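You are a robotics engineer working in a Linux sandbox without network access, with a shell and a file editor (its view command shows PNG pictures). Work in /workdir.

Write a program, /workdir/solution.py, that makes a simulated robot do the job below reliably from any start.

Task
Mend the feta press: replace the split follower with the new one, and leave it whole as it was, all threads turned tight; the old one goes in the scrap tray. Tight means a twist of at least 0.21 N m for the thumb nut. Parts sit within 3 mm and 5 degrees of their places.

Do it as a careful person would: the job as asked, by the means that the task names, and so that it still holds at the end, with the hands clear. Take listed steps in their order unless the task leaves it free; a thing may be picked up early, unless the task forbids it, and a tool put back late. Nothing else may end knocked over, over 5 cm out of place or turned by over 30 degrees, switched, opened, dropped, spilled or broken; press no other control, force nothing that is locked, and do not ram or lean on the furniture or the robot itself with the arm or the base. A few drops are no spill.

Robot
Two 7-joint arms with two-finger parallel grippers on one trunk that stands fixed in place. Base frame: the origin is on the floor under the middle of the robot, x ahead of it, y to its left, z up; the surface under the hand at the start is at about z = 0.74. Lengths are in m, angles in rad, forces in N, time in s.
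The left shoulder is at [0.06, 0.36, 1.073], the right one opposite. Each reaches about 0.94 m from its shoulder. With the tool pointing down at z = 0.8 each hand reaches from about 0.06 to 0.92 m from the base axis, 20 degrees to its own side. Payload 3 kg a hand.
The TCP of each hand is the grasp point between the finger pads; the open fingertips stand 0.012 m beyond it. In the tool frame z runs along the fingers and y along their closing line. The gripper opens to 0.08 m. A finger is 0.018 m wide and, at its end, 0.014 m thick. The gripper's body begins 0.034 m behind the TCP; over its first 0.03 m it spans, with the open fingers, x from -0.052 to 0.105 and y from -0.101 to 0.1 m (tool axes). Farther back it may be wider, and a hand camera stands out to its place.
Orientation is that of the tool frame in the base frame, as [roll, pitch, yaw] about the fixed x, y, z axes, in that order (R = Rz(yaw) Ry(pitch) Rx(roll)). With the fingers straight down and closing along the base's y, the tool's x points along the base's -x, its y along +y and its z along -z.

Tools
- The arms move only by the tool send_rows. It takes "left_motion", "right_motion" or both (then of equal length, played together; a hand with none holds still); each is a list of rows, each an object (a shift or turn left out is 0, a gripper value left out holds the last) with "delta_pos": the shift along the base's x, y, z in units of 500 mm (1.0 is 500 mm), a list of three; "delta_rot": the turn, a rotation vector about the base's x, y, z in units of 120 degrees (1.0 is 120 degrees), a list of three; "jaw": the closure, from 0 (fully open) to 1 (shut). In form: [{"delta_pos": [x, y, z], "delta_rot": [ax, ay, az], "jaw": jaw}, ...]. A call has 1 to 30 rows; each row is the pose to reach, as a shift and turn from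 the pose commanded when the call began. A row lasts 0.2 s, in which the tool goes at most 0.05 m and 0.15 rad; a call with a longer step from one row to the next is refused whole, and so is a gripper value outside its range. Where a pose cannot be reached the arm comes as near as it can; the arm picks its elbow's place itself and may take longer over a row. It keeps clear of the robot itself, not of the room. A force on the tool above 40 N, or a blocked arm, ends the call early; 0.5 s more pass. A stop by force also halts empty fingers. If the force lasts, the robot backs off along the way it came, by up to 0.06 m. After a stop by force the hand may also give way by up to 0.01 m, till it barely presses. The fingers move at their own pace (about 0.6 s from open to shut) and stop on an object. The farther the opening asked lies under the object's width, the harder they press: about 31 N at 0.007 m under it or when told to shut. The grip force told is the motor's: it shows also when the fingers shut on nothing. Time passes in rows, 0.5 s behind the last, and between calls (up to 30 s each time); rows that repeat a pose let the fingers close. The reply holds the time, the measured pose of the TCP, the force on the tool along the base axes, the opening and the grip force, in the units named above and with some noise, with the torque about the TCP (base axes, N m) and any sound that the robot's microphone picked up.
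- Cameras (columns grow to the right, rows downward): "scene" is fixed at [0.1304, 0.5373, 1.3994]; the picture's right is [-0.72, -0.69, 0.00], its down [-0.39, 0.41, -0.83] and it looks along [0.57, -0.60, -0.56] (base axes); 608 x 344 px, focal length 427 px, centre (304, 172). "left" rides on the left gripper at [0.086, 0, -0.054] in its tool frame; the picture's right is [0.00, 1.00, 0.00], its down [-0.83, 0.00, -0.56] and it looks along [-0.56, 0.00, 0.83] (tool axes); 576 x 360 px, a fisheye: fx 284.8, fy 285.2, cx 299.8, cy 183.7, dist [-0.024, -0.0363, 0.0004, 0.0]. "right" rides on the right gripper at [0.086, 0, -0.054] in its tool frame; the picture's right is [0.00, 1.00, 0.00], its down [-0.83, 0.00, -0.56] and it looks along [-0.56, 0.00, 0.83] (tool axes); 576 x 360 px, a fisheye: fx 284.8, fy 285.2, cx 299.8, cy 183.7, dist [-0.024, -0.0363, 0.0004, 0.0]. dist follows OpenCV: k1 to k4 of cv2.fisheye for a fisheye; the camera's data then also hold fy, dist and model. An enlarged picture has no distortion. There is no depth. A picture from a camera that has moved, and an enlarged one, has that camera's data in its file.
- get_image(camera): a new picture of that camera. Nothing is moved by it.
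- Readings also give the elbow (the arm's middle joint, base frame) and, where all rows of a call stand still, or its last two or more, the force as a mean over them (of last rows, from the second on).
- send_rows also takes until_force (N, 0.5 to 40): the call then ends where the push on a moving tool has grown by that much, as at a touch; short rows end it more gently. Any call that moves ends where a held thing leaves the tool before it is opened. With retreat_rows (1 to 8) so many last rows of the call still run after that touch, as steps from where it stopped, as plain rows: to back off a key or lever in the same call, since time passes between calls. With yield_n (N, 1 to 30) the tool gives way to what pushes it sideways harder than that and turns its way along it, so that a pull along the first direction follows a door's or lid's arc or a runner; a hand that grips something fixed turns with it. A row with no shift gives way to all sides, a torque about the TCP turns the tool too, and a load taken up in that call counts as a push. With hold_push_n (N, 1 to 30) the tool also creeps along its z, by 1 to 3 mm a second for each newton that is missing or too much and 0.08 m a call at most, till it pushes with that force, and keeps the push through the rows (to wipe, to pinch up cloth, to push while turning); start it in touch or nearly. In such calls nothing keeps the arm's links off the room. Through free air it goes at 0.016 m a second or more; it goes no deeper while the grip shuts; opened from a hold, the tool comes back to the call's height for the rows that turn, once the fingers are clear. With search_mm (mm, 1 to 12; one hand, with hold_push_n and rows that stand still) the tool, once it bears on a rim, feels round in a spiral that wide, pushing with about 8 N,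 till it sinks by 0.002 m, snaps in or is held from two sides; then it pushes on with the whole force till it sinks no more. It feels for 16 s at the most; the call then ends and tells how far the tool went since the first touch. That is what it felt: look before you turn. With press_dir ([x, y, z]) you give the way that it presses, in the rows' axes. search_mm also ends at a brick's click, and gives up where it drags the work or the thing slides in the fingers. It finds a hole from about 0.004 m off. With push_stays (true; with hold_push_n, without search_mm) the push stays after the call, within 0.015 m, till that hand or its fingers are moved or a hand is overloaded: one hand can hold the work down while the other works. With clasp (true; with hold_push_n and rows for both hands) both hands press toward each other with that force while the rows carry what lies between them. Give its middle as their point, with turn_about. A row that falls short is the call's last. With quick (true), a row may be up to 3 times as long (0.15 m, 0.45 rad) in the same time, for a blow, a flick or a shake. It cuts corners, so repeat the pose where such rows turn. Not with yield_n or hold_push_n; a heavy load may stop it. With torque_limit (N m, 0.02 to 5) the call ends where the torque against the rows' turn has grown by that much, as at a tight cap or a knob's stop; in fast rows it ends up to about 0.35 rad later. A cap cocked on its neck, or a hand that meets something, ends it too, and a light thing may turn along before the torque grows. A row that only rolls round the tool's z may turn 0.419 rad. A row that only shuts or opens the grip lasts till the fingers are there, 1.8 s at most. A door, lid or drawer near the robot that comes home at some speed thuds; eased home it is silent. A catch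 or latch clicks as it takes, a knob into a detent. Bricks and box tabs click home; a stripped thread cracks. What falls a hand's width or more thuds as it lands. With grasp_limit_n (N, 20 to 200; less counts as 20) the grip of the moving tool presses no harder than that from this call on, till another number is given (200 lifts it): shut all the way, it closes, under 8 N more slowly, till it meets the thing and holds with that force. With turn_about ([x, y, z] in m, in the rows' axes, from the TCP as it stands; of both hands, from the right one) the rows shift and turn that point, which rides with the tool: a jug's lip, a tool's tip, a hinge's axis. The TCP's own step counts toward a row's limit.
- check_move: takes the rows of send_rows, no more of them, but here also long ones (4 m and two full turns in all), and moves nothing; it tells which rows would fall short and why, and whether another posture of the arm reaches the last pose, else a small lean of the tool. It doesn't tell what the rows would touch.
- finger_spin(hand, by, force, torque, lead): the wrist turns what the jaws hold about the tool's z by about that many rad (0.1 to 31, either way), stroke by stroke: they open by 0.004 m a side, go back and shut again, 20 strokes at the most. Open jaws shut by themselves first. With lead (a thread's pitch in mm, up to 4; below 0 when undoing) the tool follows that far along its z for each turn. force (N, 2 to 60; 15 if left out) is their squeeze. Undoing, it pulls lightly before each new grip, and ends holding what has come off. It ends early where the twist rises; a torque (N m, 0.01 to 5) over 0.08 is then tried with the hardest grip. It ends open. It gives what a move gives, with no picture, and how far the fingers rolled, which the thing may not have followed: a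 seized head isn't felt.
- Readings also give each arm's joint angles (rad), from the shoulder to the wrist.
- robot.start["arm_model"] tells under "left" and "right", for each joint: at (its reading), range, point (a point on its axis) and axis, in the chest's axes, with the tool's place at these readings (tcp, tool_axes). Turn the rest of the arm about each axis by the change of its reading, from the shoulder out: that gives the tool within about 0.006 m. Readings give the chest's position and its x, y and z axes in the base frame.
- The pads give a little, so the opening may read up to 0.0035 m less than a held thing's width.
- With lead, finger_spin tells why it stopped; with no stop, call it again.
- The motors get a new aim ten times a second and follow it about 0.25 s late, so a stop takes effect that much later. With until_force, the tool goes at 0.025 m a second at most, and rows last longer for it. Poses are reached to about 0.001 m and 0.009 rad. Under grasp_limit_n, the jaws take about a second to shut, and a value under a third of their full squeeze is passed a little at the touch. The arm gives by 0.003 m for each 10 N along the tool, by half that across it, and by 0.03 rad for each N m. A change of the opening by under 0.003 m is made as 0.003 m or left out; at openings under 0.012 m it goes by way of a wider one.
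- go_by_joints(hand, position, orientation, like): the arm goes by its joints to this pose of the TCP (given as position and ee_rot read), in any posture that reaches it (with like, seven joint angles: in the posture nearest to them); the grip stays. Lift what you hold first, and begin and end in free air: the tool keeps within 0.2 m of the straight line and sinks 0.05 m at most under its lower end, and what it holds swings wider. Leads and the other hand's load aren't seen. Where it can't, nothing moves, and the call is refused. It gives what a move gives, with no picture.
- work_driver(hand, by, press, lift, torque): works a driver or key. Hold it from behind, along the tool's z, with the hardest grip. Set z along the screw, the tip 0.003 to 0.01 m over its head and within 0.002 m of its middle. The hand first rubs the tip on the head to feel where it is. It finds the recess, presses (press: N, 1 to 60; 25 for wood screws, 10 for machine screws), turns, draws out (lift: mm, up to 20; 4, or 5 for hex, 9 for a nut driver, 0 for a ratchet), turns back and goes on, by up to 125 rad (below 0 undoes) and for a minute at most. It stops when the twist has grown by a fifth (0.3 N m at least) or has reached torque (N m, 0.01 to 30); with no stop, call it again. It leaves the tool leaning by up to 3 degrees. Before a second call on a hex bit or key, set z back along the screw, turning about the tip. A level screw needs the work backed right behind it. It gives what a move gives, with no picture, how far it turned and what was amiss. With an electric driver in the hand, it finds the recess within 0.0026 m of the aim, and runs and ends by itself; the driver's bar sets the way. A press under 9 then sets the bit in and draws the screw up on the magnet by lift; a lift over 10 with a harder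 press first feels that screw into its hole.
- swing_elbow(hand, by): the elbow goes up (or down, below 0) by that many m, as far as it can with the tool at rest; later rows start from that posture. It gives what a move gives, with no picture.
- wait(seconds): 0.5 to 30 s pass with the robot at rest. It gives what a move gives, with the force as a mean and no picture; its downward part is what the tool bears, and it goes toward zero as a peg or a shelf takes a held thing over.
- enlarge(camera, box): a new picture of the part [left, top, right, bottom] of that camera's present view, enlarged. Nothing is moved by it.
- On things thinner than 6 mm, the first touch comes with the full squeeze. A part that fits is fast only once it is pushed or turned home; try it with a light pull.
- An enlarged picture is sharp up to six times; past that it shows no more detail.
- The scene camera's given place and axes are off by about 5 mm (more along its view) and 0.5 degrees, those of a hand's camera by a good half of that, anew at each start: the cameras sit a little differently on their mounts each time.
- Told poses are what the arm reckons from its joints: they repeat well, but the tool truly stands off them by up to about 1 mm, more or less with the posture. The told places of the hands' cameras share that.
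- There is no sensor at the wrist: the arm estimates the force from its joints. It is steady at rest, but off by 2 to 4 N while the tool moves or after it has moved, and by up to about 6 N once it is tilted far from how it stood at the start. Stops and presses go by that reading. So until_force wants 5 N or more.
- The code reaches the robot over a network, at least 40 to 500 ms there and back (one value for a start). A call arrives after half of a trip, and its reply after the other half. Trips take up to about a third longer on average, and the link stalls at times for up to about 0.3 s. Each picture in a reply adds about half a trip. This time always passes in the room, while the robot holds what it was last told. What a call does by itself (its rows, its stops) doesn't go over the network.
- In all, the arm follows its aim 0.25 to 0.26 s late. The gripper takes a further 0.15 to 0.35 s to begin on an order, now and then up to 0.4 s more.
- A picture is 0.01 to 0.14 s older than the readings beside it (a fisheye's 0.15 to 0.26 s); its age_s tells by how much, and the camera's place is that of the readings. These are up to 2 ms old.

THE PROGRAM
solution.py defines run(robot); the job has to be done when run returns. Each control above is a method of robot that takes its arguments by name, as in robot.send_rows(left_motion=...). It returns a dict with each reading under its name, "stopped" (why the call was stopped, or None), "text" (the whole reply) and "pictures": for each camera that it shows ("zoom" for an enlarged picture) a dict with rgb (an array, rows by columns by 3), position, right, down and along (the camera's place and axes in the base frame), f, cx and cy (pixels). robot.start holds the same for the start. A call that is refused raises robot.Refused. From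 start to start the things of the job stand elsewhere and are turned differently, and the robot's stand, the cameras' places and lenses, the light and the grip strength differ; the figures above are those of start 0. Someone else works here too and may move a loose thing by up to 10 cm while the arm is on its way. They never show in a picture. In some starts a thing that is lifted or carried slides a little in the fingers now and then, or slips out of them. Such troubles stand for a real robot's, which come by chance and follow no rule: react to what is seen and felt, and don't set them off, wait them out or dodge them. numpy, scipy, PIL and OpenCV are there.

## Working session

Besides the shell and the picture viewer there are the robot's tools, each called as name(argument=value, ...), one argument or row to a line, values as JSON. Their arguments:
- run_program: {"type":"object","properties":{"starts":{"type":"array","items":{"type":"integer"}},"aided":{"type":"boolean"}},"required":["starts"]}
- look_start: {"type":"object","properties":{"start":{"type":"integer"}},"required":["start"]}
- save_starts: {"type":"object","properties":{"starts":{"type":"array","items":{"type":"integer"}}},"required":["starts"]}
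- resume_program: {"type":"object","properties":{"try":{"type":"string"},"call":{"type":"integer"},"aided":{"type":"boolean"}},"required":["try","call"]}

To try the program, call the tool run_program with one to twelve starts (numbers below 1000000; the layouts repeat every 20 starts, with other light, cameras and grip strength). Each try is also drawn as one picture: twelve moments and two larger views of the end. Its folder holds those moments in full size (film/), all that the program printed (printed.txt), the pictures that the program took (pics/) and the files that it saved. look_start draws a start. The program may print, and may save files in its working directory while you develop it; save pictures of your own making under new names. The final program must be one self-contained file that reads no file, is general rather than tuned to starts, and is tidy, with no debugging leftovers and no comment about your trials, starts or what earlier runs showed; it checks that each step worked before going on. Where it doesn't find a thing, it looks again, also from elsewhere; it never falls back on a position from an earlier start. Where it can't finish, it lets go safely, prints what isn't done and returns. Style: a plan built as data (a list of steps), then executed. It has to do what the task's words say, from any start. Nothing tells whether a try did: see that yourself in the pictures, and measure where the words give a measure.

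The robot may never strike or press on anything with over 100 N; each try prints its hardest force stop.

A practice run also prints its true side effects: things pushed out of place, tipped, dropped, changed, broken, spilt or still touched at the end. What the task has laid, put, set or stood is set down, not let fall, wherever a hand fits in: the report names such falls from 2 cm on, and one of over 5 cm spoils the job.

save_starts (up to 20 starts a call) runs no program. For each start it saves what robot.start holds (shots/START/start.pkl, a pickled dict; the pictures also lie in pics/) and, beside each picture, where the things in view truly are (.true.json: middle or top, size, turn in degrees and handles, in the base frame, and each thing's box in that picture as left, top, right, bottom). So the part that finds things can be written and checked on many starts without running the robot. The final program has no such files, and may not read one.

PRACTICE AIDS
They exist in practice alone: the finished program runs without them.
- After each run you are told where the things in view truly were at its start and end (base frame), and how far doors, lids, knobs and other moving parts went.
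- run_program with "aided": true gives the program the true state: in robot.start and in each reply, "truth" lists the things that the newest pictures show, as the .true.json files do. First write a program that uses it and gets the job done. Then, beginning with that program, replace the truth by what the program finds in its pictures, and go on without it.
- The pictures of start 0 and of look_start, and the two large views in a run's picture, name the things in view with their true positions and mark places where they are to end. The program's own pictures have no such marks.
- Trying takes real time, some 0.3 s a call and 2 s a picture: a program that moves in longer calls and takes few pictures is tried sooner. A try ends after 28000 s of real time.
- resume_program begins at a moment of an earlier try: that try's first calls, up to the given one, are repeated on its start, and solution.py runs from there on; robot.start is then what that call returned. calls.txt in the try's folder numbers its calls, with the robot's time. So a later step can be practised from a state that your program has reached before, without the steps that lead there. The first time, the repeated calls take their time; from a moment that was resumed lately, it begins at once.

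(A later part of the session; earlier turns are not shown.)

run_program(
  starts=[22,24,25,26,27,32,33,35,38,40,41,43],
  aided=false,
)

```text
start 22: the program ran to its end; ended at 1275 s after 765 calls; force stops 0; side effects: none; picture: runs/014_start22/film.png
truly, at the start (base frame, m): press base middle [0.689, 0.029, 0.828], turned -95.0 degrees; cheese hoop middle [0.689, 0.029, 0.799], turned -95.0 degrees; new follower middle [0.678, -0.21, 0.794], turned 14.0 degrees; crossbar middle [0.689, 0.029, 0.867], turned -95.0 degrees; nylon spacer middle [0.695, 0.104, 0.885], turned -95.0 degrees; nylon spacer middle [0.683, -0.046, 0.885], turned -95.0 degrees; thumb nut middle [0.695, 0.104, 0.903], turned -95.0 degrees; thumb nut middle [0.683, -0.046, 0.903], turned -95.0 degrees; split follower middle [0.689, 0.029, 0.814], turned -95.0 degrees; feta scrap top [0.709, 0.235, 0.753], turned -88.0 degrees
truly, at the end (base frame, m): press base middle [0.69, 0.031, 0.828], turned -93.0 degrees; cheese hoop middle [0.69, 0.032, 0.799], turned -93.0 degrees; new follower middle [0.69, 0.033, 0.814], turned -38.0 degrees; crossbar middle [0.69, 0.031, 0.867], turned -93.0 degrees; nylon spacer middle [0.693, 0.106, 0.885], turned -87.0 degrees; nylon spacer middle [0.686, -0.043, 0.885], turned -113.0 degrees; thumb nut middle [0.695, 0.106, 0.903], turned -90.0 degrees; thumb nut middle [0.686, -0.044, 0.903], turned 64.0 degrees; split follower middle [0.708, 0.235, 0.798], turned -42.0 degrees; feta scrap top [0.709, 0.235, 0.753], turned -88.0 degrees; red t-shirt middle [0.768, -0.515, 0.772], its own corners (two of the hem, then the upper outer ends) [[0.689, -0.52, 0.741], [0.761, -0.511, 0.741], [0.818, -0.614, 0.741],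 [0.713, -0.439, 0.741]], the middle of its top edge [0.852, -0.538, 0.745], 20% lying open
wring 0.48
wring 0.47
wring 0.53
wring 0.43
The press has its new follower and is tight again; the split one is in the scrap tray.

start 24: the program ran to its end; ended at 1204 s after 751 calls; force stops 0; side effects: none; picture: runs/014_start24/film.png
truly, at the start (base frame, m): press base middle [0.623, 0.015, 0.828], turned -74.0 degrees; cheese hoop middle [0.623, 0.015, 0.799], turned -74.0 degrees; new follower middle [0.642, -0.184, 0.794], turned -40.0 degrees; crossbar middle [0.623, 0.015, 0.867], turned -74.0 degrees; nylon spacer middle [0.603, 0.087, 0.885], turned -74.0 degrees; nylon spacer middle [0.643, -0.057, 0.885], turned -74.0 degrees; thumb nut middle [0.603, 0.087, 0.903], turned -74.0 degrees; thumb nut middle [0.643, -0.057, 0.903], turned -74.0 degrees; split follower middle [0.623, 0.015, 0.814], turned -74.0 degrees; feta scrap top [0.68, 0.227, 0.753], turned -90.0 degrees; scrap tray middle [0.68, 0.227, 0.761], turned -90.0 degrees; press board middle [0.638, -0.027, 0.744], turned -90.0 degrees
truly, at the end (base frame, m): press base middle [0.624, 0.012, 0.828], turned -76.0 degrees; cheese hoop middle [0.624, 0.012, 0.799], turned -76.0 degrees; new follower middle [0.624, 0.013, 0.814], turned -46.0 degrees; crossbar middle [0.624, 0.012, 0.867], turned -76.0 degrees; nylon spacer middle [0.606, 0.085, 0.885], turned -58.0 degrees; nylon spacer middle [0.643, -0.061, 0.885], turned -68.0 degrees; thumb nut middle [0.605, 0.085, 0.903], turned 11.0 degrees; thumb nut middle [0.642, -0.06, 0.903], turned 1.0 degrees; split follower middle [0.682, 0.226, 0.798], turned -47.0 degrees; feta scrap top [0.68, 0.227, 0.753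], turned -90.0 degrees; red t-shirt middle [0.718, -0.516, 0.772], its own corners (two of the hem, then the upper outer ends) [[0.639, -0.52, 0.741], [0.711, -0.512, 0.741], [0.767, -0.614, 0.741], [0.663, -0.439, 0.741]], the middle of its top edge [0.802, -0.538, 0.745], 20% lying open
wring 0.59
wring 0.61
wring 0.57
wring 0.57
The press has its new follower and is tight again; the split one is in the scrap tray.

start 25: the program ran to its end; ended at 1375 s after 779 calls; force stops 0; side effects: none; picture: runs/014_start25/film.png
truly, at the start (base frame, m): press base middle [0.58, -0.038, 0.828], turned -73.0 degrees; cheese hoop middle [0.58, -0.038, 0.799], turned -73.0 degrees; new follower middle [0.572, -0.277, 0.794], turned 63.0 degrees; crossbar middle [0.58, -0.038, 0.867], turned -73.0 degrees; nylon spacer middle [0.558, 0.034, 0.885], turned -73.0 degrees; nylon spacer middle [0.601, -0.11, 0.885], turned -73.0 degrees; thumb nut middle [0.558, 0.034, 0.903], turned -73.0 degrees; thumb nut middle [0.601, -0.11, 0.903], turned -73.0 degrees; split follower middle [0.58, -0.038, 0.814], turned -73.0 degrees; feta scrap top [0.628, 0.169, 0.753], turned -89.0 degrees; scrap tray middle [0.628, 0.169, 0.761], turned -89.0 degrees; press board middle [0.595, -0.086, 0.744], turned -89.0 degrees; press leaflet middle [0.85, -0.056, 0.873], turned -91.0 degrees
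truly, at the end (base frame, m): press base middle [0.579, -0.038, 0.828], turned -76.0 degrees; cheese hoop middle [0.58, -0.036, 0.799], turned -76.0 degrees; new follower middle [0.578, -0.037, 0.814], turned 29.0 degrees; crossbar middle [0.579, -0.037, 0.867], turned -76.0 degrees; nylon spacer middle [0.56, 0.035, 0.884], turned -58.0 degrees; nylon spacer middle [0.597, -0.11, 0.885], turned -73.0 degrees; thumb nut middle [0.561, 0.035, 0.902], turned 40.0 degrees; thumb nut middle [0.598, -0.11, 0.903], turned 150.0 degrees; split follower middle [0.627, 0.17, 0.798], turned -47.0 degrees; feta scrap top [0.628, 0.17, 0.753], turned -89.0 degrees; red t-shirt middle [0.668, -0.566, 0.772], its own corners (two of the hem, then the upper outer ends) [[0.589, -0.57, 0.741], [0.661, -0.562, 0.741], [0.717, -0.664, 0.741], [0.613, -0.489, 0.741]], the middle of its top edge [0.752, -0.588, 0.745], 20% lying open
wring 0.47
wring 0.82
wring 0.54
wring 0.63
The press has its new follower and is tight again; the split one is in the scrap tray.

start 26: the program ran to its end; ended at 1135 s after 795 calls; force stops 0; side effects: none; picture: runs/014_start26/film.png
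truly, at the start (base frame, m): press base middle [0.607, 0.071, 0.828], turned -92.0 degrees; cheese hoop middle [0.607, 0.071, 0.799], turned -92.0 degrees; new follower middle [0.546, -0.175, 0.794], turned -69.0 degrees; crossbar middle [0.607, 0.071, 0.867], turned -92.0 degrees; nylon spacer middle [0.61, 0.146, 0.885], turned -92.0 degrees; nylon spacer middle [0.604, -0.004, 0.885], turned -92.0 degrees; thumb nut middle [0.61, 0.146, 0.903], turned -92.0 degrees; thumb nut middle [0.604, -0.004, 0.903], turned -92.0 degrees; split follower middle [0.607, 0.071, 0.814], turned -92.0 degrees; feta scrap top [0.631, 0.261, 0.753], turned -89.0 degrees; scrap tray middle [0.631, 0.261, 0.761], turned -89.0 degrees
truly, at the end (base frame, m): press base middle [0.606, 0.072, 0.828], turned -93.0 degrees; cheese hoop middle [0.606, 0.071, 0.799], turned -93.0 degrees; new follower middle [0.606, 0.071, 0.814], turned -23.0 degrees; crossbar middle [0.606, 0.072, 0.867], turned -93.0 degrees; nylon spacer middle [0.611, 0.147, 0.885], turned -70.0 degrees; nylon spacer middle [0.601, -0.003, 0.885], turned -94.0 degrees; thumb nut middle [0.61, 0.147, 0.903], turned -42.0 degrees; thumb nut middle [0.601, -0.003, 0.903], turned -108.0 degrees; split follower middle [0.63, 0.262, 0.798], turned -116.0 degrees; feta scrap top [0.631, 0.261, 0.753], turned -89.0 degrees; red t-shirt middle [0.668, -0.516, 0.772], its own corners (two of the hem, then the upper outer ends) [[0.589, -0.52, 0.741], [0.661, -0.512, 0.741], [0.717, -0.614, 0.741], [0.613, -0.439, 0.741]], the middle of its top edge [0.752, -0.538, 0.745], 20% lying open; scrap tray middle [0.631, 0.261, 0.761], turned -89.0 degrees
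Trouble: the crossbar has slipped from the left hand
Trouble: the crossbar has slipped from the left hand
wring 0.71
wring 0.94
wring 0.85
wring 0.82
The press has its new follower and is tight again; the split one is in the scrap tray.

start 27: the program ran to its end; ended at 1269 s after 763 calls; force stops 0; side effects: none; picture: runs/014_start27/film.png
truly, at the start (base frame, m): press base middle [0.604, -0.049, 0.828], turned -70.0 degrees; cheese hoop middle [0.604, -0.049, 0.799], turned -70.0 degrees; new follower middle [0.56, -0.232, 0.794], turned 1.0 degrees; crossbar middle [0.604, -0.049, 0.867], turned -70.0 degrees; nylon spacer middle [0.578, 0.021, 0.885], turned -70.0 degrees; nylon spacer middle [0.629, -0.12, 0.885], turned -70.0 degrees; thumb nut middle [0.578, 0.021, 0.903], turned -70.0 degrees; thumb nut middle [0.629, -0.12, 0.903], turned -70.0 degrees; split follower middle [0.604, -0.049, 0.814], turned -70.0 degrees; feta scrap top [0.635, 0.218, 0.753], turned -89.0 degrees; scrap tray middle [0.635, 0.218, 0.761], turned -89.0 degrees; press board middle [0.599, -0.037, 0.744], turned -89.0 degrees; press leaflet middle [0.859, 0.026, 0.873], turned -88.0 degrees; red t-shirt middle [0.668, -0.515, 0.772], its own corners (two of the hem, then the upper outer ends) [[0.589, -0.52, 0.741], [0.661, -0.511, 0.741], [0.718, -0.614, 0.741], [0.613, -0.439, 0.741]], the middle of its top edge [0.752, -0.538, 0.745], 20% lying open
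truly, at the end (base frame, m): press base middle [0.6, -0.048, 0.828], turned -70.0 degrees; cheese hoop middle [0.6, -0.048, 0.799], turned -71.0 degrees; new follower middle [0.599, -0.047, 0.814], turned -28.0 degrees; crossbar middle [0.6, -0.049, 0.867], turned -70.0 degrees; nylon spacer middle [0.574, 0.022, 0.885], turned -68.0 degrees; nylon spacer middle [0.626, -0.118, 0.885], turned -69.0 degrees; thumb nut middle [0.574, 0.023, 0.903], turned -56.0 degrees; thumb nut middle [0.625, -0.119, 0.903], turned 92.0 degrees; split follower middle [0.636, 0.217, 0.798], turned -42.0 degrees; feta scrap top [0.636, 0.218, 0.753], turned -89.0 degrees; red t-shirt middle [0.668, -0.515, 0.772], its own corners (two of the hem, then the upper outer ends) [[0.589, -0.52, 0.741], [0.661, -0.511, 0.741], [0.718, -0.614, 0.741], [0.613, -0.439, 0.741]], the middle of its top edge [0.752, -0.538, 0.745], 20% lying open; scrap tray middle [0.636, 0.218, 0.761], turned -89.0 degrees
wring 0.45
wring 0.73
wring 0.81
wring 0.53
The press has its new follower and is tight again; the split one is in the scrap tray.

start 32: the program ran to its end; ended at 1294 s after 812 calls; force stops 0; side effects: none; picture: runs/014_start32/film.png
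truly, at the start (base frame, m): press base middle [0.604, 0.161, 0.828], turned -83.0 degrees; cheese hoop middle [0.604, 0.161, 0.799], turned -83.0 degrees; new follower middle [0.659, -0.058, 0.794], turned -10.0 degrees; crossbar middle [0.604, 0.161, 0.867], turned -83.0 degrees; nylon spacer middle [0.595, 0.236, 0.885], turned -83.0 degrees; nylon spacer middle [0.613, 0.087, 0.885], turned -83.0 degrees; thumb nut middle [0.595, 0.236, 0.903], turned -83.0 degrees; thumb nut middle [0.613, 0.087, 0.903], turned -83.0 degrees; split follower middle [0.604, 0.161, 0.814], turned -83.0 degrees; feta scrap top [0.591, 0.347, 0.753], turned -85.0 degrees; press leaflet middle [0.847, 0.001, 0.873], turned -90.0 degrees; press board middle [0.571, 0.09, 0.744], turned -85.0 degrees; scrap tray middle [0.591, 0.347, 0.761], turned -85.0 degrees
truly, at the end (base frame, m): press base middle [0.605, 0.159, 0.828], turned -82.0 degrees; cheese hoop middle [0.604, 0.16, 0.799], turned -82.0 degrees; new follower middle [0.603, 0.159, 0.814], turned -49.0 degrees; crossbar middle [0.604, 0.159, 0.867], turned -83.0 degrees; nylon spacer middle [0.595, 0.234, 0.884], turned -68.0 degrees; nylon spacer middle [0.613, 0.085, 0.886], turned -79.0 degrees; thumb nut middle [0.595, 0.234, 0.902], turned -40.0 degrees; thumb nut middle [0.615, 0.085, 0.904], turned -161.0 degrees; split follower middle [0.593, 0.346, 0.798], turned -77.0 degrees; feta scrap top [0.591, 0.346, 0.753], turned -85.0 degrees; scrap tray middle [0.591, 0.346, 0.761], turned -85.0 degrees; red t-shirt middle [0.668, -0.466, 0.772], its own corners (two of the hem, then the upper outer ends) [[0.589, -0.47, 0.741], [0.661, -0.462, 0.741], [0.717, -0.564, 0.741], [0.613, -0.389, 0.741]], the middle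 of its top edge [0.752, -0.488, 0.745], 20% lying open
Trouble: the left nut has slipped from the left hand
wring 0.59
wring 0.36
wring 0.58
wring 0.68
The press has its new follower and is tight again; the split one is in the scrap tray.

start 33: the program ran to its end; ended at 1194 s after 812 calls; force stops 0; side effects: none; picture: runs/014_start33/film.png
truly, at the start (base frame, m): press base middle [0.575, 0.132, 0.828], turned -89.0 degrees; cheese hoop middle [0.575, 0.132, 0.799], turned -89.0 degrees; new follower middle [0.595, -0.115, 0.794], turned 36.0 degrees; crossbar middle [0.575, 0.132, 0.867], turned -89.0 degrees; nylon spacer middle [0.573, 0.207, 0.885], turned -89.0 degrees; nylon spacer middle [0.577, 0.057, 0.885], turned -89.0 degrees; thumb nut middle [0.573, 0.207, 0.903], turned -89.0 degrees; thumb nut middle [0.577, 0.057, 0.903], turned -89.0 degrees; split follower middle [0.575, 0.132, 0.814], turned -89.0 degrees; feta scrap top [0.635, 0.356, 0.753], turned -90.0 degrees; press board middle [0.594, 0.101, 0.744], turned -90.0 degrees
truly, at the end (base frame, m): press base middle [0.569, 0.128, 0.828], turned -90.0 degrees; cheese hoop middle [0.569, 0.13, 0.799], turned -90.0 degrees; new follower middle [0.569, 0.13, 0.814], turned -13.0 degrees; crossbar middle [0.568, 0.127, 0.867], turned -90.0 degrees; nylon spacer middle [0.569, 0.203, 0.884], turned -68.0 degrees; nylon spacer middle [0.568, 0.054, 0.885], turned -58.0 degrees; thumb nut middle [0.569, 0.203, 0.902], turned -3.0 degrees; thumb nut middle [0.569, 0.053, 0.903], turned -16.0 degrees; split follower middle [0.636, 0.357, 0.798], turned -42.0 degrees; feta scrap top [0.635, 0.356, 0.753], turned -90.0 degrees; red t-shirt middle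 [0.668, -0.466, 0.772], its own corners (two of the hem, then the upper outer ends) [[0.589, -0.47, 0.741], [0.661, -0.462, 0.741], [0.717, -0.564, 0.741], [0.613, -0.389, 0.741]], the middle of its top edge [0.752, -0.488, 0.745], 20% lying open; scrap tray middle [0.635, 0.356, 0.761], turned -90.0 degrees
Trouble: the right spacer has slipped from the left hand
wring 0.61
wring 0.46
wring 0.75
wring 0.54
The press has its new follower and is tight again; the split one is in the scrap tray.

start 35: the program ran to its end; ended at 1062 s after 790 calls; force stops 0; side effects: none; picture: runs/014_start35/film.png
truly, at the start (base frame, m): press base middle [0.579, -0.125, 0.828], turned -104.0 degrees; cheese hoop middle [0.579, -0.125, 0.799], turned -104.0 degrees; new follower middle [0.59, -0.341, 0.794], turned -154.0 degrees; crossbar middle [0.579, -0.125, 0.867], turned -104.0 degrees; nylon spacer middle [0.597, -0.052, 0.885], turned -104.0 degrees; nylon spacer middle [0.561, -0.197, 0.885], turned -104.0 degrees; thumb nut middle [0.597, -0.052, 0.903], turned -104.0 degrees; thumb nut middle [0.561, -0.197, 0.903], turned -104.0 degrees; split follower middle [0.579, -0.125, 0.814], turned -104.0 degrees; feta scrap top [0.615, 0.108, 0.753], turned -88.0 degrees; scrap tray middle [0.615, 0.108, 0.761], turned -88.0 degrees; press board middle [0.584, -0.149, 0.744], turned -88.0 degrees
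truly, at the end (base frame, m): press base middle [0.576, -0.123, 0.828], turned -104.0 degrees; cheese hoop middle [0.576, -0.123, 0.799], turned -104.0 degrees; new follower middle [0.576, -0.123, 0.814], turned -120.0 degrees; crossbar middle [0.575, -0.123, 0.867], turned -104.0 degrees; nylon spacer middle [0.593, -0.05, 0.884], turned -87.0 degrees; nylon spacer middle [0.558, -0.196, 0.885], turned -102.0 degrees; thumb nut middle [0.593, -0.05, 0.902], turned -153.0 degrees; thumb nut middle [0.558, -0.196, 0.903], turned 173.0 degrees; split follower middle [0.614, 0.109, 0.798], turned -138.0 degrees; feta scrap top [0.615, 0.107, 0.753], turned -88.0 degrees; red t-shirt middle [0.668, -0.616, 0.772], its own corners (two of the hem, then the upper outer ends) [[0.589, -0.62, 0.741], [0.661, -0.612, 0.741], [0.717, -0.714, 0.741], [0.613, -0.539, 0.741]], the middle of its top edge [0.752, -0.638, 0.745], 20% lying open
wring 0.69
wring 0.55
wring 0.64
wring 0.41
The press has its new follower and is tight again; the split one is in the scrap tray.

start 38: the program ran to its end; ended at 1127 s after 713 calls; force stops 0; side effects: none; picture: runs/014_start38/film.png
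truly, at the start (base frame, m): press base middle [0.63, 0.034, 0.828], turned -114.0 degrees; cheese hoop middle [0.63, 0.034, 0.799], turned -114.0 degrees; new follower middle [0.65, -0.252, 0.794], turned -14.0 degrees; crossbar middle [0.63, 0.034, 0.867], turned -114.0 degrees; nylon spacer middle [0.66, 0.103, 0.885], turned -114.0 degrees; nylon spacer middle [0.6, -0.034, 0.885], turned -114.0 degrees; thumb nut middle [0.66, 0.103, 0.903], turned -114.0 degrees; thumb nut middle [0.6, -0.034, 0.903], turned -114.0 degrees; split follower middle [0.63, 0.034, 0.814], turned -114.0 degrees; feta scrap top [0.681, 0.246, 0.753], turned -91.0 degrees; scrap tray middle [0.681, 0.246, 0.761], turned -91.0 degrees; press board middle [0.638, -0.008, 0.744], turned -91.0 degrees
truly, at the end (base frame, m): press base middle [0.623, 0.039, 0.828], turned -114.0 degrees; cheese hoop middle [0.623, 0.04, 0.799], turned -114.0 degrees; new follower middle [0.623, 0.038, 0.814], turned 10.0 degrees; crossbar middle [0.624, 0.04, 0.867], turned -114.0 degrees; nylon spacer middle [0.654, 0.107, 0.885], turned -106.0 degrees; nylon spacer middle [0.593, -0.029, 0.885], turned -112.0 degrees; thumb nut middle [0.653, 0.108, 0.903], turned -169.0 degrees; thumb nut middle [0.593, -0.03, 0.903], turned -114.0 degrees; split follower middle [0.682, 0.245, 0.798], turned -138.0 degrees; feta scrap top [0.681, 0.246, 0.753], turned -91.0 degrees; red t-shirt middle [0.718, -0.515, 0.772], its own corners (two of the hem, then the upper outer ends) [[0.639, -0.52, 0.741], [0.711, -0.511, 0.741], [0.768, -0.614, 0.741], [0.663, -0.439, 0.741]], the middle of its top edge [0.802, -0.538, 0.745], 20% lying open; scrap tray middle [0.681, 0.246, 0.761], turned -91.0 degrees
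wring 0.42
wring 0.52
wring 0.29
wring 0.56
wring 0.47
The press has its new follower and is tight again; the split one is in the scrap tray.

start 40: the program ran to its end; ended at 1058 s after 782 calls; force stops 0; side effects: none; picture: runs/014_start40/film.png
truly, at the start (base frame, m): press base middle [0.636, -0.04, 0.828], turned -100.0 degrees; cheese hoop middle [0.636, -0.04, 0.799], turned -100.0 degrees; new follower middle [0.684, -0.253, 0.794], turned 167.0 degrees; crossbar middle [0.636, -0.04, 0.867], turned -100.0 degrees; nylon spacer middle [0.649, 0.034, 0.885], turned -100.0 degrees; nylon spacer middle [0.624, -0.114, 0.885], turned -100.0 degrees; thumb nut middle [0.649, 0.034, 0.903], turned -100.0 degrees; thumb nut middle [0.624, -0.114, 0.903], turned -100.0 degrees; split follower middle [0.636, -0.04, 0.814], turned -100.0 degrees; feta scrap top [0.687, 0.25, 0.753], turned -90.0 degrees; scrap tray middle [0.687, 0.25, 0.761], turned -90.0 degrees
truly, at the end (base frame, m): press base middle [0.637, -0.038, 0.828], turned -101.0 degrees; cheese hoop middle [0.636, -0.039, 0.799], turned -101.0 degrees; new follower middle [0.636, -0.037, 0.814], turned 109.0 degrees; crossbar middle [0.637, -0.039, 0.867], turned -100.0 degrees; nylon spacer middle [0.65, 0.036, 0.885], turned -81.0 degrees; nylon spacer middle [0.623, -0.112, 0.885], turned -101.0 degrees; thumb nut middle [0.651, 0.036, 0.902], turned -89.0 degrees; thumb nut middle [0.623, -0.111, 0.903], turned -43.0 degrees; split follower middle [0.686, 0.25, 0.798], turned -46.0 degrees; feta scrap top [0.687, 0.25, 0.753], turned -90.0 degrees; red t-shirt middle [0.718, -0.566, 0.772], its own corners (two of the hem, then the upper outer ends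) [[0.639, -0.57, 0.741], [0.711, -0.562, 0.741], [0.767, -0.664, 0.741], [0.663, -0.489, 0.741]], the middle of its top edge [0.802, -0.588, 0.745], 20% lying open; scrap tray middle [0.687, 0.25, 0.761], turned -90.0 degrees
Trouble: the split follower has slipped from the left hand
wring 0.39
wring 0.53
wring 0.42
wring 0.56
The press has its new follower and is tight again; the split one is in the scrap tray.

start 41: the program ran to its end; ended at 1174 s after 409 calls; force stops 0; side effects: none; picture: runs/014_start41/film.png
truly, at the start (base frame, m): press base middle [0.55, 0.136, 0.828], turned -89.0 degrees; cheese hoop middle [0.55, 0.136, 0.799], turned -89.0 degrees; new follower middle [0.574, -0.155, 0.794], turned -120.0 degrees; crossbar middle [0.55, 0.136, 0.867], turned -89.0 degrees; nylon spacer middle [0.549, 0.211, 0.885], turned -89.0 degrees; nylon spacer middle [0.551, 0.061, 0.885], turned -89.0 degrees; thumb nut middle [0.549, 0.211, 0.903], turned -89.0 degrees; thumb nut middle [0.551, 0.061, 0.903], turned -89.0 degrees; split follower middle [0.55, 0.136, 0.814], turned -89.0 degrees; feta scrap top [0.632, 0.324, 0.753], turned -90.0 degrees
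truly, at the end (base frame, m): press base middle [0.55, 0.137, 0.828], turned -89.0 degrees; cheese hoop middle [0.55, 0.136, 0.799], turned -89.0 degrees; new follower middle [0.574, -0.155, 0.794], turned -120.0 degrees; crossbar middle [0.55, 0.136, 0.867], turned -88.0 degrees; nylon spacer middle [0.547, 0.211, 0.885], turned -69.0 degrees; nylon spacer middle [0.551, 0.061, 0.885], turned -87.0 degrees; thumb nut middle [0.556, 0.263, 0.764], turned 42.0 degrees; thumb nut middle [0.551, 0.062, 0.903], turned -89.0 degrees; split follower middle [0.551, 0.135, 0.814], turned -89.0 degrees; feta scrap top [0.637, 0.324, 0.753], turned -88.0 degrees; red t-shirt middle [0.668, -0.415, 0.772], its own corners (two of the hem, then the upper outer ends) [[0.589, -0.42, 0.741], [0.661, -0.411, 0.741], [0.718, -0.514, 0.741], [0.613, -0.339, 0.741]], the middle of its top edge [0.752, -0.438, 0.745], 20% lying open; scrap tray middle [0.637, 0.324, 0.761], turned -88.0 degrees
Trouble: the left nut has slipped from the left hand
Trouble: the fingers did not get round the left nut
Trouble: the fingers did not get round the left nut
Trouble: the fingers did not get round the left nut
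Trouble: the fingers did not get round the left nut
Trouble: the fingers did not get round the left nut
Trouble: the fingers did not get round the left nut
Trouble: the fingers did not get round the left nut
Trouble: the fingers did not get round the left nut
Not done: unscrew the left thumb nut; unscrew the right thumb nut; take off the right spacer; take off the left spacer; take off the crossbar; put the split follower in the scrap tray; put the new follower in the hoop; put the crossbar back; put the left spacer back; put the right spacer back; screw on the right thumb nut; screw on the left thumb nut; tighten the left thumb nut; tighten the right thumb nut; take the hands away.

start 43: the program ran to its end; ended at 1071 s after 754 calls; force stops 0; side effects: none; picture: runs/014_start43/film.png
truly, at the start (base frame, m): press base middle [0.651, 0.048, 0.828], turned -100.0 degrees; cheese hoop middle [0.651, 0.048, 0.799], turned -100.0 degrees; new follower middle [0.633, -0.145, 0.794], turned 31.0 degrees; crossbar middle [0.651, 0.048, 0.867], turned -100.0 degrees; nylon spacer middle [0.664, 0.122, 0.885], turned -100.0 degrees; nylon spacer middle [0.638, -0.026, 0.885], turned -100.0 degrees; thumb nut middle [0.664, 0.122, 0.903], turned -100.0 degrees; thumb nut middle [0.638, -0.026, 0.903], turned -100.0 degrees; split follower middle [0.651, 0.048, 0.814], turned -100.0 degrees; feta scrap top [0.648, 0.3, 0.753], turned -86.0 degrees; scrap tray middle [0.648, 0.3, 0.761], turned -86.0 degrees; press board middle [0.624, 0.043, 0.744], turned -86.0 degrees; red t-shirt middle [0.718, -0.465, 0.772], its own corners (two of the hem, then the upper outer ends) [[0.639, -0.47, 0.741], [0.711, -0.461, 0.741], [0.768, -0.564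, 0.741], [0.663, -0.389, 0.741]], the middle of its top edge [0.802, -0.488, 0.745], 20% lying open
truly, at the end (base frame, m): press base middle [0.65, 0.05, 0.828], turned -103.0 degrees; cheese hoop middle [0.651, 0.051, 0.799], turned -103.0 degrees; new follower middle [0.652, 0.051, 0.814], turned 93.0 degrees; crossbar middle [0.65, 0.05, 0.867], turned -103.0 degrees; nylon spacer middle [0.666, 0.124, 0.885], turned -56.0 degrees; nylon spacer middle [0.634, -0.022, 0.885], turned -107.0 degrees; thumb nut middle [0.667, 0.123, 0.902], turned 17.0 degrees; thumb nut middle [0.634, -0.023, 0.903], turned 91.0 degrees; split follower middle [0.65, 0.301, 0.798], turned -136.0 degrees; feta scrap top [0.649, 0.3, 0.753], turned -86.0 degrees; scrap tray middle [0.649, 0.3, 0.761], turned -86.0 degrees; red t-shirt middle [0.718, -0.465, 0.772], its own corners (two of the hem, then the upper outer ends) [[0.639, -0.47, 0.741], [0.711, -0.461, 0.741], [0.768, -0.564, 0.741], [0.663, -0.389, 0.741]], the middle of its top edge [0.802, -0.488, 0.745], 20% lying open
wring 0.59
wring 0.69
wring 0.34
wring 0.75
The press has its new follower and is tight again; the split one is in the scrap tray.
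```

```bash
cd /workdir; for s in 26 32 33 40 41; do echo "=== $s"; grep -n -B7 -A16 "slipped" runs/014_start$s/log.txt | cut -c1-175 | grep -vE "^--" | sed 's/^[0-9]*[-:]//' ; done | head -170
```

```text
=== 26
 535.8   #351 l n5  [330.2, 31.0, 795.1] y-1.53 e [-0.5, -0.1, -0.1] F [-0.6, -0.1, 0.2] Tz 0.06 w52.0 j7 -0.15 
 535.8  GAUGE 092_l_crossbar OK 0.95/0.78 w0.26 [331.1, 30.9, 739.4] d [0.2, -0.5, 0.2] yaw 2.2 tilt 0.5  
 538.5   #353 l n9  [330.7, 31.0, 755.7] y-1.53 e [-0.4, 0.3, -0.7] F [-0.1, 0.9, 1.2] Tz -0.1 w52.0 j7 -0.03 
 538.5  GAUGE 093_l_crossbar OK 0.96/0.76 w0.24 [331.0, 30.5, 739.1] d [-0.1, -0.4, -0.3] yaw 2.1 tilt 0.5  
 539.8   #355 l n2  [330.7, 31.0, 755.8] y-1.53 e [-0.3, 0.7, -0.3] F [-0.2, 0.9, 1.3] Tz -0.09 w52.0 j7 -0.03 
 540.8   #356 l n2  [331.2, 30.1, 756.0] y-1.53 e [0.2, -0.2, -0.1] F [-0.6, -0.1, 0.6] Tz -0.1 w52.0 j7 -0.03 
 542.1   #357 l n0 o0 [331.2, 30.1, 756.2] y-1.53 e [0.2, -0.2, 0.1] F [-0.8, -0.9, 0.5] Tz -0.16 w31.1 j7 -0.03 
 543.5 TROUBLE Trouble('the crossbar has slipped from the left hand') 
 543.5 STEP recover
 547.2   #360 l n6 o43 [331.1, 30.0, 954.7] y-1.54 e [0.3, 0.2, -0.3] F [-0.3, 1.7, -0.1] Tz -0.23 w43.4 j7 -0.92 
 550.9   #361 l n12 o80 [271.0, 30.6, 1014.9] y0.00 e [0.2, 0.4, -0.1] F [-0.6, 0.1, -0.7] Tz -0.19 w79.9 j7 0.43 
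 550.9  GAUGE 095_l_crossbar OK 0.95/0.79 w0.25 [332.3, 31.4, 739.3] d [1.3, 0.5, -0.7] yaw 2.6 tilt 0.6  
 550.9  SEEK 094_l_seek_crossbar True [332.3, 31.4, 739.3] cpu 12.3
 564.5   #364 l n3  [301.8, 31.1, 963.5] y0.00 e [-0.4, -0.3, 0.5] F [-0.6, 0.3, 1.4] Tz -0.04 w79.9 j7 0.38 
 564.5  GAUGE 096_l_crossbar OK 0.95/0.78 w0.25 [333.1, 31.1, 739.3] d [0.9, -0.3, -0.7] yaw 2.6 tilt 0.9  
 569.1   #366 l n12 o52 [333.0, 31.0, 955.3] y-1.53 e [0.1, -0.0, 0.3] F [-0.7, 1.5, 0.0] Tz 0.0 w52.0 j7 -0.93 
 574.0   #367 l n22  [332.8, 31.4, 845.1] y-1.53 e [-0.1, 0.4, -0.1] F [-0.9, 0.5, -0.4] Tz -0.03 w52.0 j7 -0.32 
 576.8   #368 l n11  [333.0, 31.7, 795.5] y-1.53 e [0.1, 0.7, 0.2] F [-1.8, -0.5, 1.3] Tz 0.1 w52.0 j7 -0.10 
 576.8  GAUGE 097_l_crossbar OK 0.95/0.80 w0.26 [332.7, 30.2, 739.3] d [-0.4, -0.9, -0.0] yaw 2.6 tilt 0.7  
 579.4   #370 l n9  [332.8, 30.5, 756.4] y-1.53 e [0.1, 0.5, 0.1] F [-1.6, 1.1, 1.1] Tz -0.06 w52.0 j7 0.04 
 579.4  GAUGE 098_l_crossbar OK 0.96/0.76 w0.24 [332.5, 30.3, 739.3] d [-0.2, 0.0, 0.0] yaw 2.5 tilt 0.4  
 580.7   #372 l n2  [332.7, 30.5, 756.4] y-1.53 e [0.2, 0.4, 0.1] F [-1.5, 1.1, 1.1] Tz -0.07 w52.0 j7 0.04 
 582.4   #373 l n0 o0 [332.7, 30.5, 756.2] y-1.53 e [0.2, 0.4, -0.1] F [-1.6, 1.2, 0.9] Tz -0.05 w31.1 j7 0.04 
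 583.6   #374 l n3  [332.0, 30.5, 771.0] y-1.53 e [-0.5, 0.4, -0.3] F [-0.9, 0.9, -0.6] Tz -0.15 w31.1 j7 -0.01 
 583.6  GAUGE 099_l_crossbar OK 0.92/0.70 w0.25 [332.5, 30.4, 753.6] d [0.4, 0.1, -0.6] yaw 2.6 tilt 0.7 grip [-0.1, 0.5, 17.4] 
 583.6    HEARD ['heard: thud']
 585.6 TROUBLE Trouble('the crossbar has slipped from the left hand') 
 585.6 STEP recover
 588.4   #378 l n2 o43 [332.8, 30.5, 954.9] y-1.52 e [-0.5, 0.0, -0.1] F [0.1, -0.2, -0.5] Tz -0.16 w43.2 j7 -0.95 
 592.0   #379 l n12 o80 [273.5, 30.2, 1014.6] y0.00 e [-0.3, -0.1, -0.4] F [-0.1, 0.8, -0.2] Tz -0.02 w79.9 j7 0.39 
 592.0  GAUGE 101_l_crossbar OK 0.95/0.78 w0.25 [339.7, 25.5, 739.2] d [1.4, 0.8, -0.8] yaw -5.2 tilt 0.5  
 592.0  SEEK 100_l_seek_crossbar True [339.7, 25.5, 739.2] cpu 12.3
 605.5   #382 l n3  [309.4, 25.6, 963.2] y0.00 e [-0.2, 0.1, 0.2] F [-0.2, -0.4, -0.2] Tz -0.08 w79.9 j7 0.34 
 605.5  GAUGE 102_l_crossbar OK 0.95/0.77 w0.25 [340.5, 25.1, 739.4] d [0.8, -0.4, -0.6] yaw -5.1 tilt 0.8  
 610.4   #384 l n13 o52 [339.6, 25.0, 954.9] y-1.66 e [-0.6, -0.1, -0.1] F [-1.2, 1.4, -0.1] Tz -0.13 w52.0 j7 -1.09 
 615.4   #385 l n22  [339.8, 24.1, 844.8] y-1.66 e [-0.4, -1.0, -0.4] F [-0.5, 0.7, 0.3] Tz -0.02 w52.0 j7 -0.41 
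 618.1   #386 l n11  [339.9, 25.3, 795.1] y-1.66 e [-0.3, 0.2, -0.3] F [-1.8, 1.7, -0.2] Tz -0.12 w52.0 j7 -0.22 
 618.1  GAUGE 103_l_crossbar OK 0.95/0.79 w0.25 [340.0, 24.7, 739.3] d [-0.5, -0.4, -0.1] yaw -5.2 tilt 0.6  
 620.8   #388 l n9  [339.7, 24.3, 755.8] y-1.66 e [-0.2, -0.2, -0.5] F [-1.6, 0.7, 1.4] Tz 0.11 w52.0 j7 -0.10 
 620.8  GAUGE 104_l_crossbar OK 0.96/0.76 w0.22 [339.8, 24.4, 739.6] d [-0.1, -0.3, 0.4] yaw -5.2 tilt 0.3  
 622.1   #390 l n2  [339.8, 24.3, 756.0] y-1.66 e [-0.0, -0.0, -0.6] F [-1.6, 0.6, 1.3] Tz 0.11 w52.0 j7 -0.10 
 623.8   #391 l n0 o0 [339.6, 24.3, 756.4] y-1.66 e [-0.2, -0.0, -0.2] F [-1.1, -0.3, 0.6] Tz -0.08 w31.1 j7 -0.10 
 624.9   #392 l n3  [339.6, 24.3, 771.1] y-1.66 e [-0.2, -0.0, -0.5] F [-1.1, 0.0, -1.5] Tz -0.03 w31.1 j7 -0.14 
=== 32
 213.5   #111 l n4  [594.7, 234.1, 920.1] y-3.01 e [-0.2, 0.6, -0.1] F [2.4, 4.8, -2.3] Tz -0.07 w31.4 j7 -2.61 
 217.4    steady force -1.50
 218.9   #115 l n3  [594.8, 233.2, 928.5] y-3.01 e [-0.1, -0.3, -0.1] F [1.1, 1.5, 0.3] Tz -0.08 w31.4 j7 -2.62 
 220.3   #116 l n3  [594.7, 233.1, 943.6] y-3.01 e [-0.2, -0.4, -0.0] F [-0.6, 1.1, -1.6] Tz 0.03 w31.4 j7 -2.64 
 220.3  GAUGE 039_l_left_nut OK 0.71/0.57 w0.28 [594.4, 231.9, 930.3] d [-0.3, -1.2, 0.4] yaw 7.2 tilt 0.4 grip [-0.4, 1.1, 13.3] 
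 222.5   #118 l n2  [594.5, 233.1, 957.0] y-3.01 e [-0.4, -0.4, -0.0] F [1.0, 0.8, -1.1] Tz -0.05 w31.4 j7 -2.66 
 222.5    HEARD ['heard: thud']
 228.1 TROUBLE Trouble('the left nut has slipped from the left hand') 
 228.1 STEP recover
 231.4   #121 l n2 o43 [360.6, 378.7, 957.3] y0.00 e [0.1, 0.0, 0.0] F [1.7, 0.7, -0.2] Tz -0.06 w42.8 j7 -0.48 
 233.6   #122 l n4 o80 [300.7, 379.4, 1014.7] y0.00 e [-0.3, -0.4, -0.3] F [0.5, 1.8, -2.3] Tz 0.05 w79.8 j7 -0.47 
 233.6  GAUGE 041_l_left_nut OK 0.75/0.63 w0.28 [356.2, 376.8, 740.0] d [1.0, 0.4, 0.0] yaw 179.7 tilt 0.3  
 233.6  SEEK 040_l_seek_left_nut True [356.2, 376.8, 740.0] cpu 21.4
 257.4   #125 l n3  [326.0, 376.7, 963.2] y0.00 e [-0.3, -0.1, 0.2] F [1.6, 0.8, 0.1] Tz -0.03 w79.8 j7 -0.50 
 257.4  GAUGE 042_l_left_nut OK 0.75/0.60 w0.28 [356.6, 376.4, 740.1] d [0.3, -0.4, 0.1] yaw 179.7 tilt 0.4  
 261.9   #127 l n2 o51 [356.3, 376.0, 954.8] y0.00 e [-0.4, -0.4, -0.2] F [1.7, 1.4, -0.1] Tz 0.04 w50.7 j7 -0.49 
 267.2   #128 l n22  [356.9, 376.1, 846.1] y0.00 e [0.2, -0.3, 0.3] F [0.3, -0.3, 0.9] Tz 0.08 w50.7 j7 -0.47 
 270.2   #129 l n11  [356.6, 376.3, 796.6] y0.00 e [-0.1, -0.1, 0.5] F [1.0, 1.9, 0.1] Tz 0.01 w50.7 j7 0.43 
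 270.2  GAUGE 043_l_left_nut OK 0.79/0.67 w0.27 [357.2, 376.6, 740.7] d [0.6, 0.2, 0.6] yaw 179.7 tilt 0.8  
 273.7   #131 l n10  [356.8, 377.1, 755.0] y0.00 e [-0.6, 0.5, 0.3] F [0.6, 1.5, 1.5] Tz 0.15 w50.7 j7 1.03 
 273.7  GAUGE 044_l_left_nut OK 0.76/0.64 w0.30 [357.3, 376.6, 740.2] d [0.2, 0.0, -0.4] yaw 179.7 tilt 0.7  
 275.6   #133 l n2  [356.9, 377.1, 755.0] y0.00 e [-0.6, 0.4, 0.8] F [0.6, 1.7, 1.3] Tz 0.16 w50.7 j7 1.03 
 276.8   #134 l n2  [358.0, 376.5, 753.8] y0.00 e [0.5, -0.2, -0.4] F [0.9, 2.3, 0.7] Tz 0.13 w50.7 j7 1.01 
 278.3   #135 l n0 o0 [358.0, 376.7, 754.0] y0.00 e [0.5, 0.0, -0.2] F [1.0, 2.9, 0.5] Tz 0.12 w29.4 j7 1.01 
=== 33
 398.7   #235 l n2  [581.0, 56.3, 890.6] y0.00 e [0.0, 0.1, -0.5] F [1.8, -0.8, 1.7] Tz 0.16 w42.3 j7 0.91 
 400.0   #236 l n0 o0 [581.1, 55.9, 890.7] y0.00 e [0.1, -0.3, -0.4] F [1.6, -2.8, 3.0] Tz 0.22 w21.0 j7 0.91 
 402.3   #237 l n8  [580.8, 55.8, 930.4] y0.00 e [-0.2, -0.4, -0.6] F [1.6, -1.7, -0.3] Tz -0.24 w21.0 j7 0.86 
 403.7   #238 l n3  [580.4, 55.3, 946.4] y0.00 e [-0.6, -0.9, 0.4] F [-0.3, 0.6, 0.0] Tz -0.26 w21.0 j7 0.85 
 403.7  GAUGE 059_l_right_spacer OK 0.72/0.30 w0.06 [578.9, 56.3, 930.7] d [-1.4, 1.0, -0.2] yaw 1.2 tilt 0.3 grip [1.4, 0.9, 15.7] 
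 405.4   #240 l n2  [580.5, 55.9, 958.7] y0.00 e [-0.5, -0.3, -0.3] F [0.1, 0.0, 1.8] Tz -0.05 w21.0 j7 0.83 
 405.4    HEARD ['heard: thud']
 407.0 TROUBLE Trouble('the right spacer has slipped from the left hand') 
 407.0 STEP recover
 410.2   #243 l n2 o43 [407.2, -24.9, 958.7] y-0.00 e [0.2, 0.2, -0.4] F [0.1, -2.0, 1.1] Tz -0.17 w42.6 j7 1.01 
 413.7   #244 l n14  [420.2, 460.1, 1049.5] y0.00 e [0.2, 0.1, -0.5] F [-1.0, -1.8, 1.0] Tz -0.04 w42.6 j7 -0.41 
 417.2   #245 r n13 o80 [345.5, -24.6, 1015.3] y0.00 e [-0.1, -0.5, 0.3] F [0.2, 0.0, -0.4] Tz 0.08 w80.1 j7 0.61 
 417.2  GAUGE 061_r_right_spacer OK 0.96/0.87 w0.04 [439.7, -9.5, 739.6] d [0.8, 0.6, -0.4] yaw 1.2 tilt 0.4  
 417.2  SEEK 060_r_seek_right_spacer True [439.7, -9.5, 739.6] cpu 8.2
 427.5   #248 r n4  [409.9, -9.9, 962.5] y0.00 e [0.1, -0.4, -0.5] F [0.3, 1.4, 0.8] Tz 0.15 w80.1 j7 0.78 
 427.5  GAUGE 062_r_right_spacer OK 0.97/0.89 w0.04 [440.7, -9.0, 739.8] d [0.9, 0.5, -0.2] yaw 1.2 tilt 0.3  
 430.9   #250 r n2 o42 [441.1, -9.9, 954.5] y-0.00 e [0.3, -0.8, -0.5] F [0.2, -0.2, -1.0] Tz 0.1 w42.0 j7 0.83 
 436.0   #251 r n22  [440.9, -9.5, 848.7] y-0.00 e [0.1, -0.4, 0.4] F [0.3, 0.1, -0.1] Tz 0.11 w42.0 j7 1.09 
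 438.9   #252 r n11  [441.0, -9.0, 800.0] y-0.00 e [0.2, 0.1, 0.2] F [0.1, 0.5, -0.9] Tz 0.24 w42.0 j7 1.18 
 438.9  GAUGE 063_r_right_spacer OK 0.95/0.87 w0.06 [442.0, -9.7, 739.0] d [1.3, -0.7, -0.8] yaw 1.2 tilt 0.4  
 442.2   #254 r n10  [442.7, -10.0, 754.9] y-0.00 e [0.6, -0.3, -0.1] F [0.0, 0.9, -0.1] Tz 0.29 w42.0 j7 1.24 
 442.2  GAUGE 064_r_right_spacer OK 0.89/0.80 w0.08 [442.0, -9.9, 739.3] d [-0.1, -0.2, 0.3] yaw 1.2 tilt 0.1  
 443.8   #256 r n2  [442.7, -10.1, 755.0] y-0.00 e [0.7, -0.2, -0.3] F [0.0, 1.0, -0.1] Tz 0.29 w42.0 j7 1.24 
 444.9   #257 r n2  [442.0, -9.8, 756.0] y-0.00 e [0.0, 0.1, 0.7] F [0.1, 1.1, -1.0] Tz 0.24 w42.0 j7 1.24 
=== 40
 444.3   #290 l n15 o50 [636.9, -40.6, 954.8] y-1.00 e [0.4, -0.2, -0.2] F [-0.3, -0.7, 0.4] Tz 0.04 w49.9 j7 -0.19 
 445.5   #291 l n3  [636.8, -40.3, 899.0] y-1.00 e [0.3, 0.1, 0.0] F [0.7, -2.2, 1.3] Tz 0.19 w49.9 j7 -0.17 
 445.5  GAUGE 076_l_split_follower OK 0.69/0.46 w0.14 [637.8, -41.2, 769.0] d [1.2, -0.8, 0.0] yaw -9.8 tilt 0.0  
 448.7   #293 l n12  [637.9, -41.5, 846.8] y-1.00 e [0.1, -0.3, -0.2] F [-0.4, 0.0, -0.5] Tz 0.13 w49.9 j7 -0.14 
 448.7  GAUGE 077_l_split_follower OK 0.62/0.37 w0.14 [636.8, -40.5, 769.0] d [-1.0, 0.6, 0.0] yaw -9.8 tilt 0.0  
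 449.9   #295 l n2  [637.1, -41.0, 847.0] y-1.00 e [0.3, -0.5, 0.0] F [0.2, -0.8, -0.1] Tz 0.15 w49.9 j7 -0.14 
 451.1   #296 l n0 o0 [637.1, -41.0, 846.9] y-1.00 e [0.3, -0.5, -0.1] F [-0.1, -0.7, 0.0] Tz 0.16 w29.3 j7 -0.14 
 453.2 TROUBLE Trouble('the split follower has slipped from the left hand') 
 453.2 STEP recover
 456.0   #299 l n3 o43 [637.0, -40.0, 954.9] y-1.00 e [-0.2, 0.1, -0.1] F [-0.4, -1.2, -1.2] Tz 0.08 w42.9 j7 -0.19 
 459.6   #300 l n15  [419.7, 460.1, 1049.8] y0.00 e [-0.3, 0.1, -0.2] F [0.8, -1.4, 0.0] Tz 0.12 w42.9 j7 -0.35 
 463.0   #301 r n14  [635.9, -39.7, 962.6] y0.00 e [-0.6, 0.7, -0.4] F [0.2, -2.4, 0.4] Tz -0.03 w48.4 j7 0.67 
 463.0  GAUGE 078_r_split_follower OK 0.63/0.31 w0.11 [636.8, -42.3, 769.0] d [0.3, -1.9, 0.0] yaw -9.8 tilt 0.0  
 463.0 STEP scrap split follower
 466.6   #303 r n14  [419.4, -460.0, 1049.8] y0.00 e [-0.6, 0.0, -0.2] F [1.2, -0.5, 1.3] Tz 0.01 w48.4 j7 -0.33 
 470.6   #304 l n15 o50 [636.4, -42.3, 954.5] y-1.00 e [-0.4, -0.0, -0.5] F [-0.6, -0.3, -0.6] Tz 0.1 w49.9 j7 -0.18 
 471.8   #305 l n3  [637.3, -42.3, 899.0] y-1.00 e [0.5, -0.0, 0.0] F [-0.2, -1.9, 0.4] Tz 0.17 w49.9 j7 -0.16 
 471.8  GAUGE 079_l_split_follower OK 0.65/0.32 w0.14 [635.7, -41.4, 769.0] d [-1.1, 0.8, 0.0] yaw -9.8 tilt 0.0  
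 475.1   #307 l n12  [635.5, -41.4, 847.3] y-1.00 e [-0.2, 0.0, 0.3] F [-0.5, -0.3, 1.0] Tz 0.09 w49.9 j7 -0.14 
 475.1  GAUGE 080_l_split_follower OK 0.60/0.31 w0.14 [635.4, -41.2, 769.0] d [-0.2, 0.2, 0.0] yaw -9.8 tilt 0.0  
 476.3   #309 l n2  [635.5, -41.5, 847.3] y-1.00 e [0.1, -0.3, 0.3] F [-0.5, -0.3, 1.0] Tz 0.11 w49.9 j7 -0.14 
 478.0   #310 l n0 o0 [635.5, -41.4, 847.3] y-1.00 e [0.1, -0.2, 0.3] F [-0.8, -0.4, 0.7] Tz 0.12 w29.3 j7 -0.14 
 481.1   #311 l n13  [635.5, -41.1, 915.1] y-1.00 e [0.1, 0.1, 0.1] F [0.3, -0.4, -2.1] Tz 0.11 w29.3 j7 -0.17 
 482.3   #312 l n3  [635.3, -41.0, 929.9] y-1.00 e [-0.1, 0.2, -0.1] F [-1.1, -1.3, -2.3] Tz 0.13 w29.3 j7 -0.18 
=== 41
 228.4   #118 l n4  [548.6, 211.8, 921.6] y-3.09 e [-0.3, 0.0, 0.1] F [1.3, -0.4, -1.3] Tz -0.06 w31.2 j7 -2.68 
 232.4    steady force -1.30
 233.9   #122 l n3  [548.6, 211.9, 930.8] y-3.09 e [-0.3, 0.1, 0.4] F [1.5, 1.1, -0.3] Tz -0.01 w31.2 j7 -2.70 
 235.3   #123 l n3  [548.4, 211.6, 945.3] y-3.09 e [-0.5, -0.2, -0.1] F [2.5, -0.5, -0.7] Tz -0.04 w31.2 j7 -2.73 
 235.3  GAUGE 041_l_left_nut OK 0.68/0.54 w0.27 [548.4, 210.8, 930.4] d [-0.7, -0.7, 0.6] yaw 1.1 tilt 0.6 grip [-0.0, 0.7, 14.9] 
 237.5   #125 l n2  [548.6, 211.4, 957.1] y-3.09 e [-0.3, -0.4, 0.1] F [2.1, -1.4, -0.2] Tz -0.08 w31.2 j7 -2.76 
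 237.5    HEARD ['heard: thud']
 239.7 TROUBLE Trouble('the left nut has slipped from the left hand') 
 239.7 STEP recover
 243.1   #128 l n2 o43 [504.3, 263.6, 957.4] y-2.13 e [-0.1, 0.1, 0.0] F [1.5, 0.5, 0.4] Tz 0.01 w43.5 j7 -2.02 
 247.3   #129 l n17  [548.2, 210.0, 963.3] y0.00 e [0.1, -0.3, 0.3] F [0.5, -1.1, 2.7] Tz -0.07 w43.5 j7 0.34 
 247.3  GAUGE 042_l_left_nut FAIL 0.15/0.07 w0.02 [544.9, 204.1, 900.5] d [-3.1, -6.2, -1.5] yaw 1.1 tilt 0.7  
 250.4   #131 l n5 o80 [445.4, 262.6, 1015.1] y0.00 e [0.4, -0.5, 0.1] F [1.6, -1.3, 0.4] Tz -0.01 w80.1 j7 -0.03 
 250.4  GAUGE 044_l_left_nut OK 0.72/0.53 w0.25 [559.1, 255.1, 765.1] d [4.4, -3.5, 16.1] yaw -48.9 tilt 90.0  
 250.4  SEEK 043_l_seek_left_nut True [559.1, 255.1, 765.1] cpu 21.6
 274.7   #134 l n4  [523.7, 261.3, 963.1] y0.00 e [-0.0, 0.3, 0.1] F [0.0, 0.9, 2.4] Tz -0.11 w80.1 j7 0.15 
 274.7  GAUGE 045_l_left_nut OK 0.69/0.49 w0.28 [560.0, 255.8, 765.1] d [6.3, -5.2, 16.1] yaw 130.7 tilt 89.8  
 281.1   #136 l n11 o51 [550.5, 266.1, 955.1] y-0.83 e [-0.0, -0.0, 0.1] F [1.8, -0.4, 0.9] Tz -0.1 w51.0 j7 -1.37 
 285.3   #137 l n22  [551.1, 266.4, 883.0] y-0.83 e [0.0, 0.0, 0.0] F [1.1, 0.8, 0.0] Tz -0.17 w51.0 j7 -1.57 STOP stopped in row 17 (left hand): the force on the tool cha
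 286.6   #138 l n2  [550.5, 266.5, 912.6] y-0.83 e [-0.6, 0.1, -0.4] F [0.8, 1.6, 0.3] Tz -0.06 w51.0 j7 -1.48 
 288.9   #139 l n3  [549.9, 266.2, 954.7] y-0.83 e [-1.2, -0.2, -0.3] F [1.6, 1.1, -0.1] Tz -0.12 w51.0 j7 -1.37 
 292.6   #140 l n13 o51 [550.4, 266.0, 954.8] y-2.40 e [-0.1, -0.1, -0.2] F [2.4, -0.4, 3.2] Tz -0.13 w51.0 j7 -2.45 
 296.8   #141 l n22  [550.3, 265.7, 883.2] y-2.41 e [0.0, 0.0, 0.0] F [0.0, -0.3, 6.0] Tz 0.04 w51.0 j7 -2.46 STOP stopped in row 17 (left hand): the force on the tool cha
 298.1   #142 l n2  [550.1, 265.7, 912.8] y-2.41 e [-0.2, 0.0, -0.4] F [1.8, -0.7, 1.9] Tz -0.17 w51.0 j7 -2.46 
```

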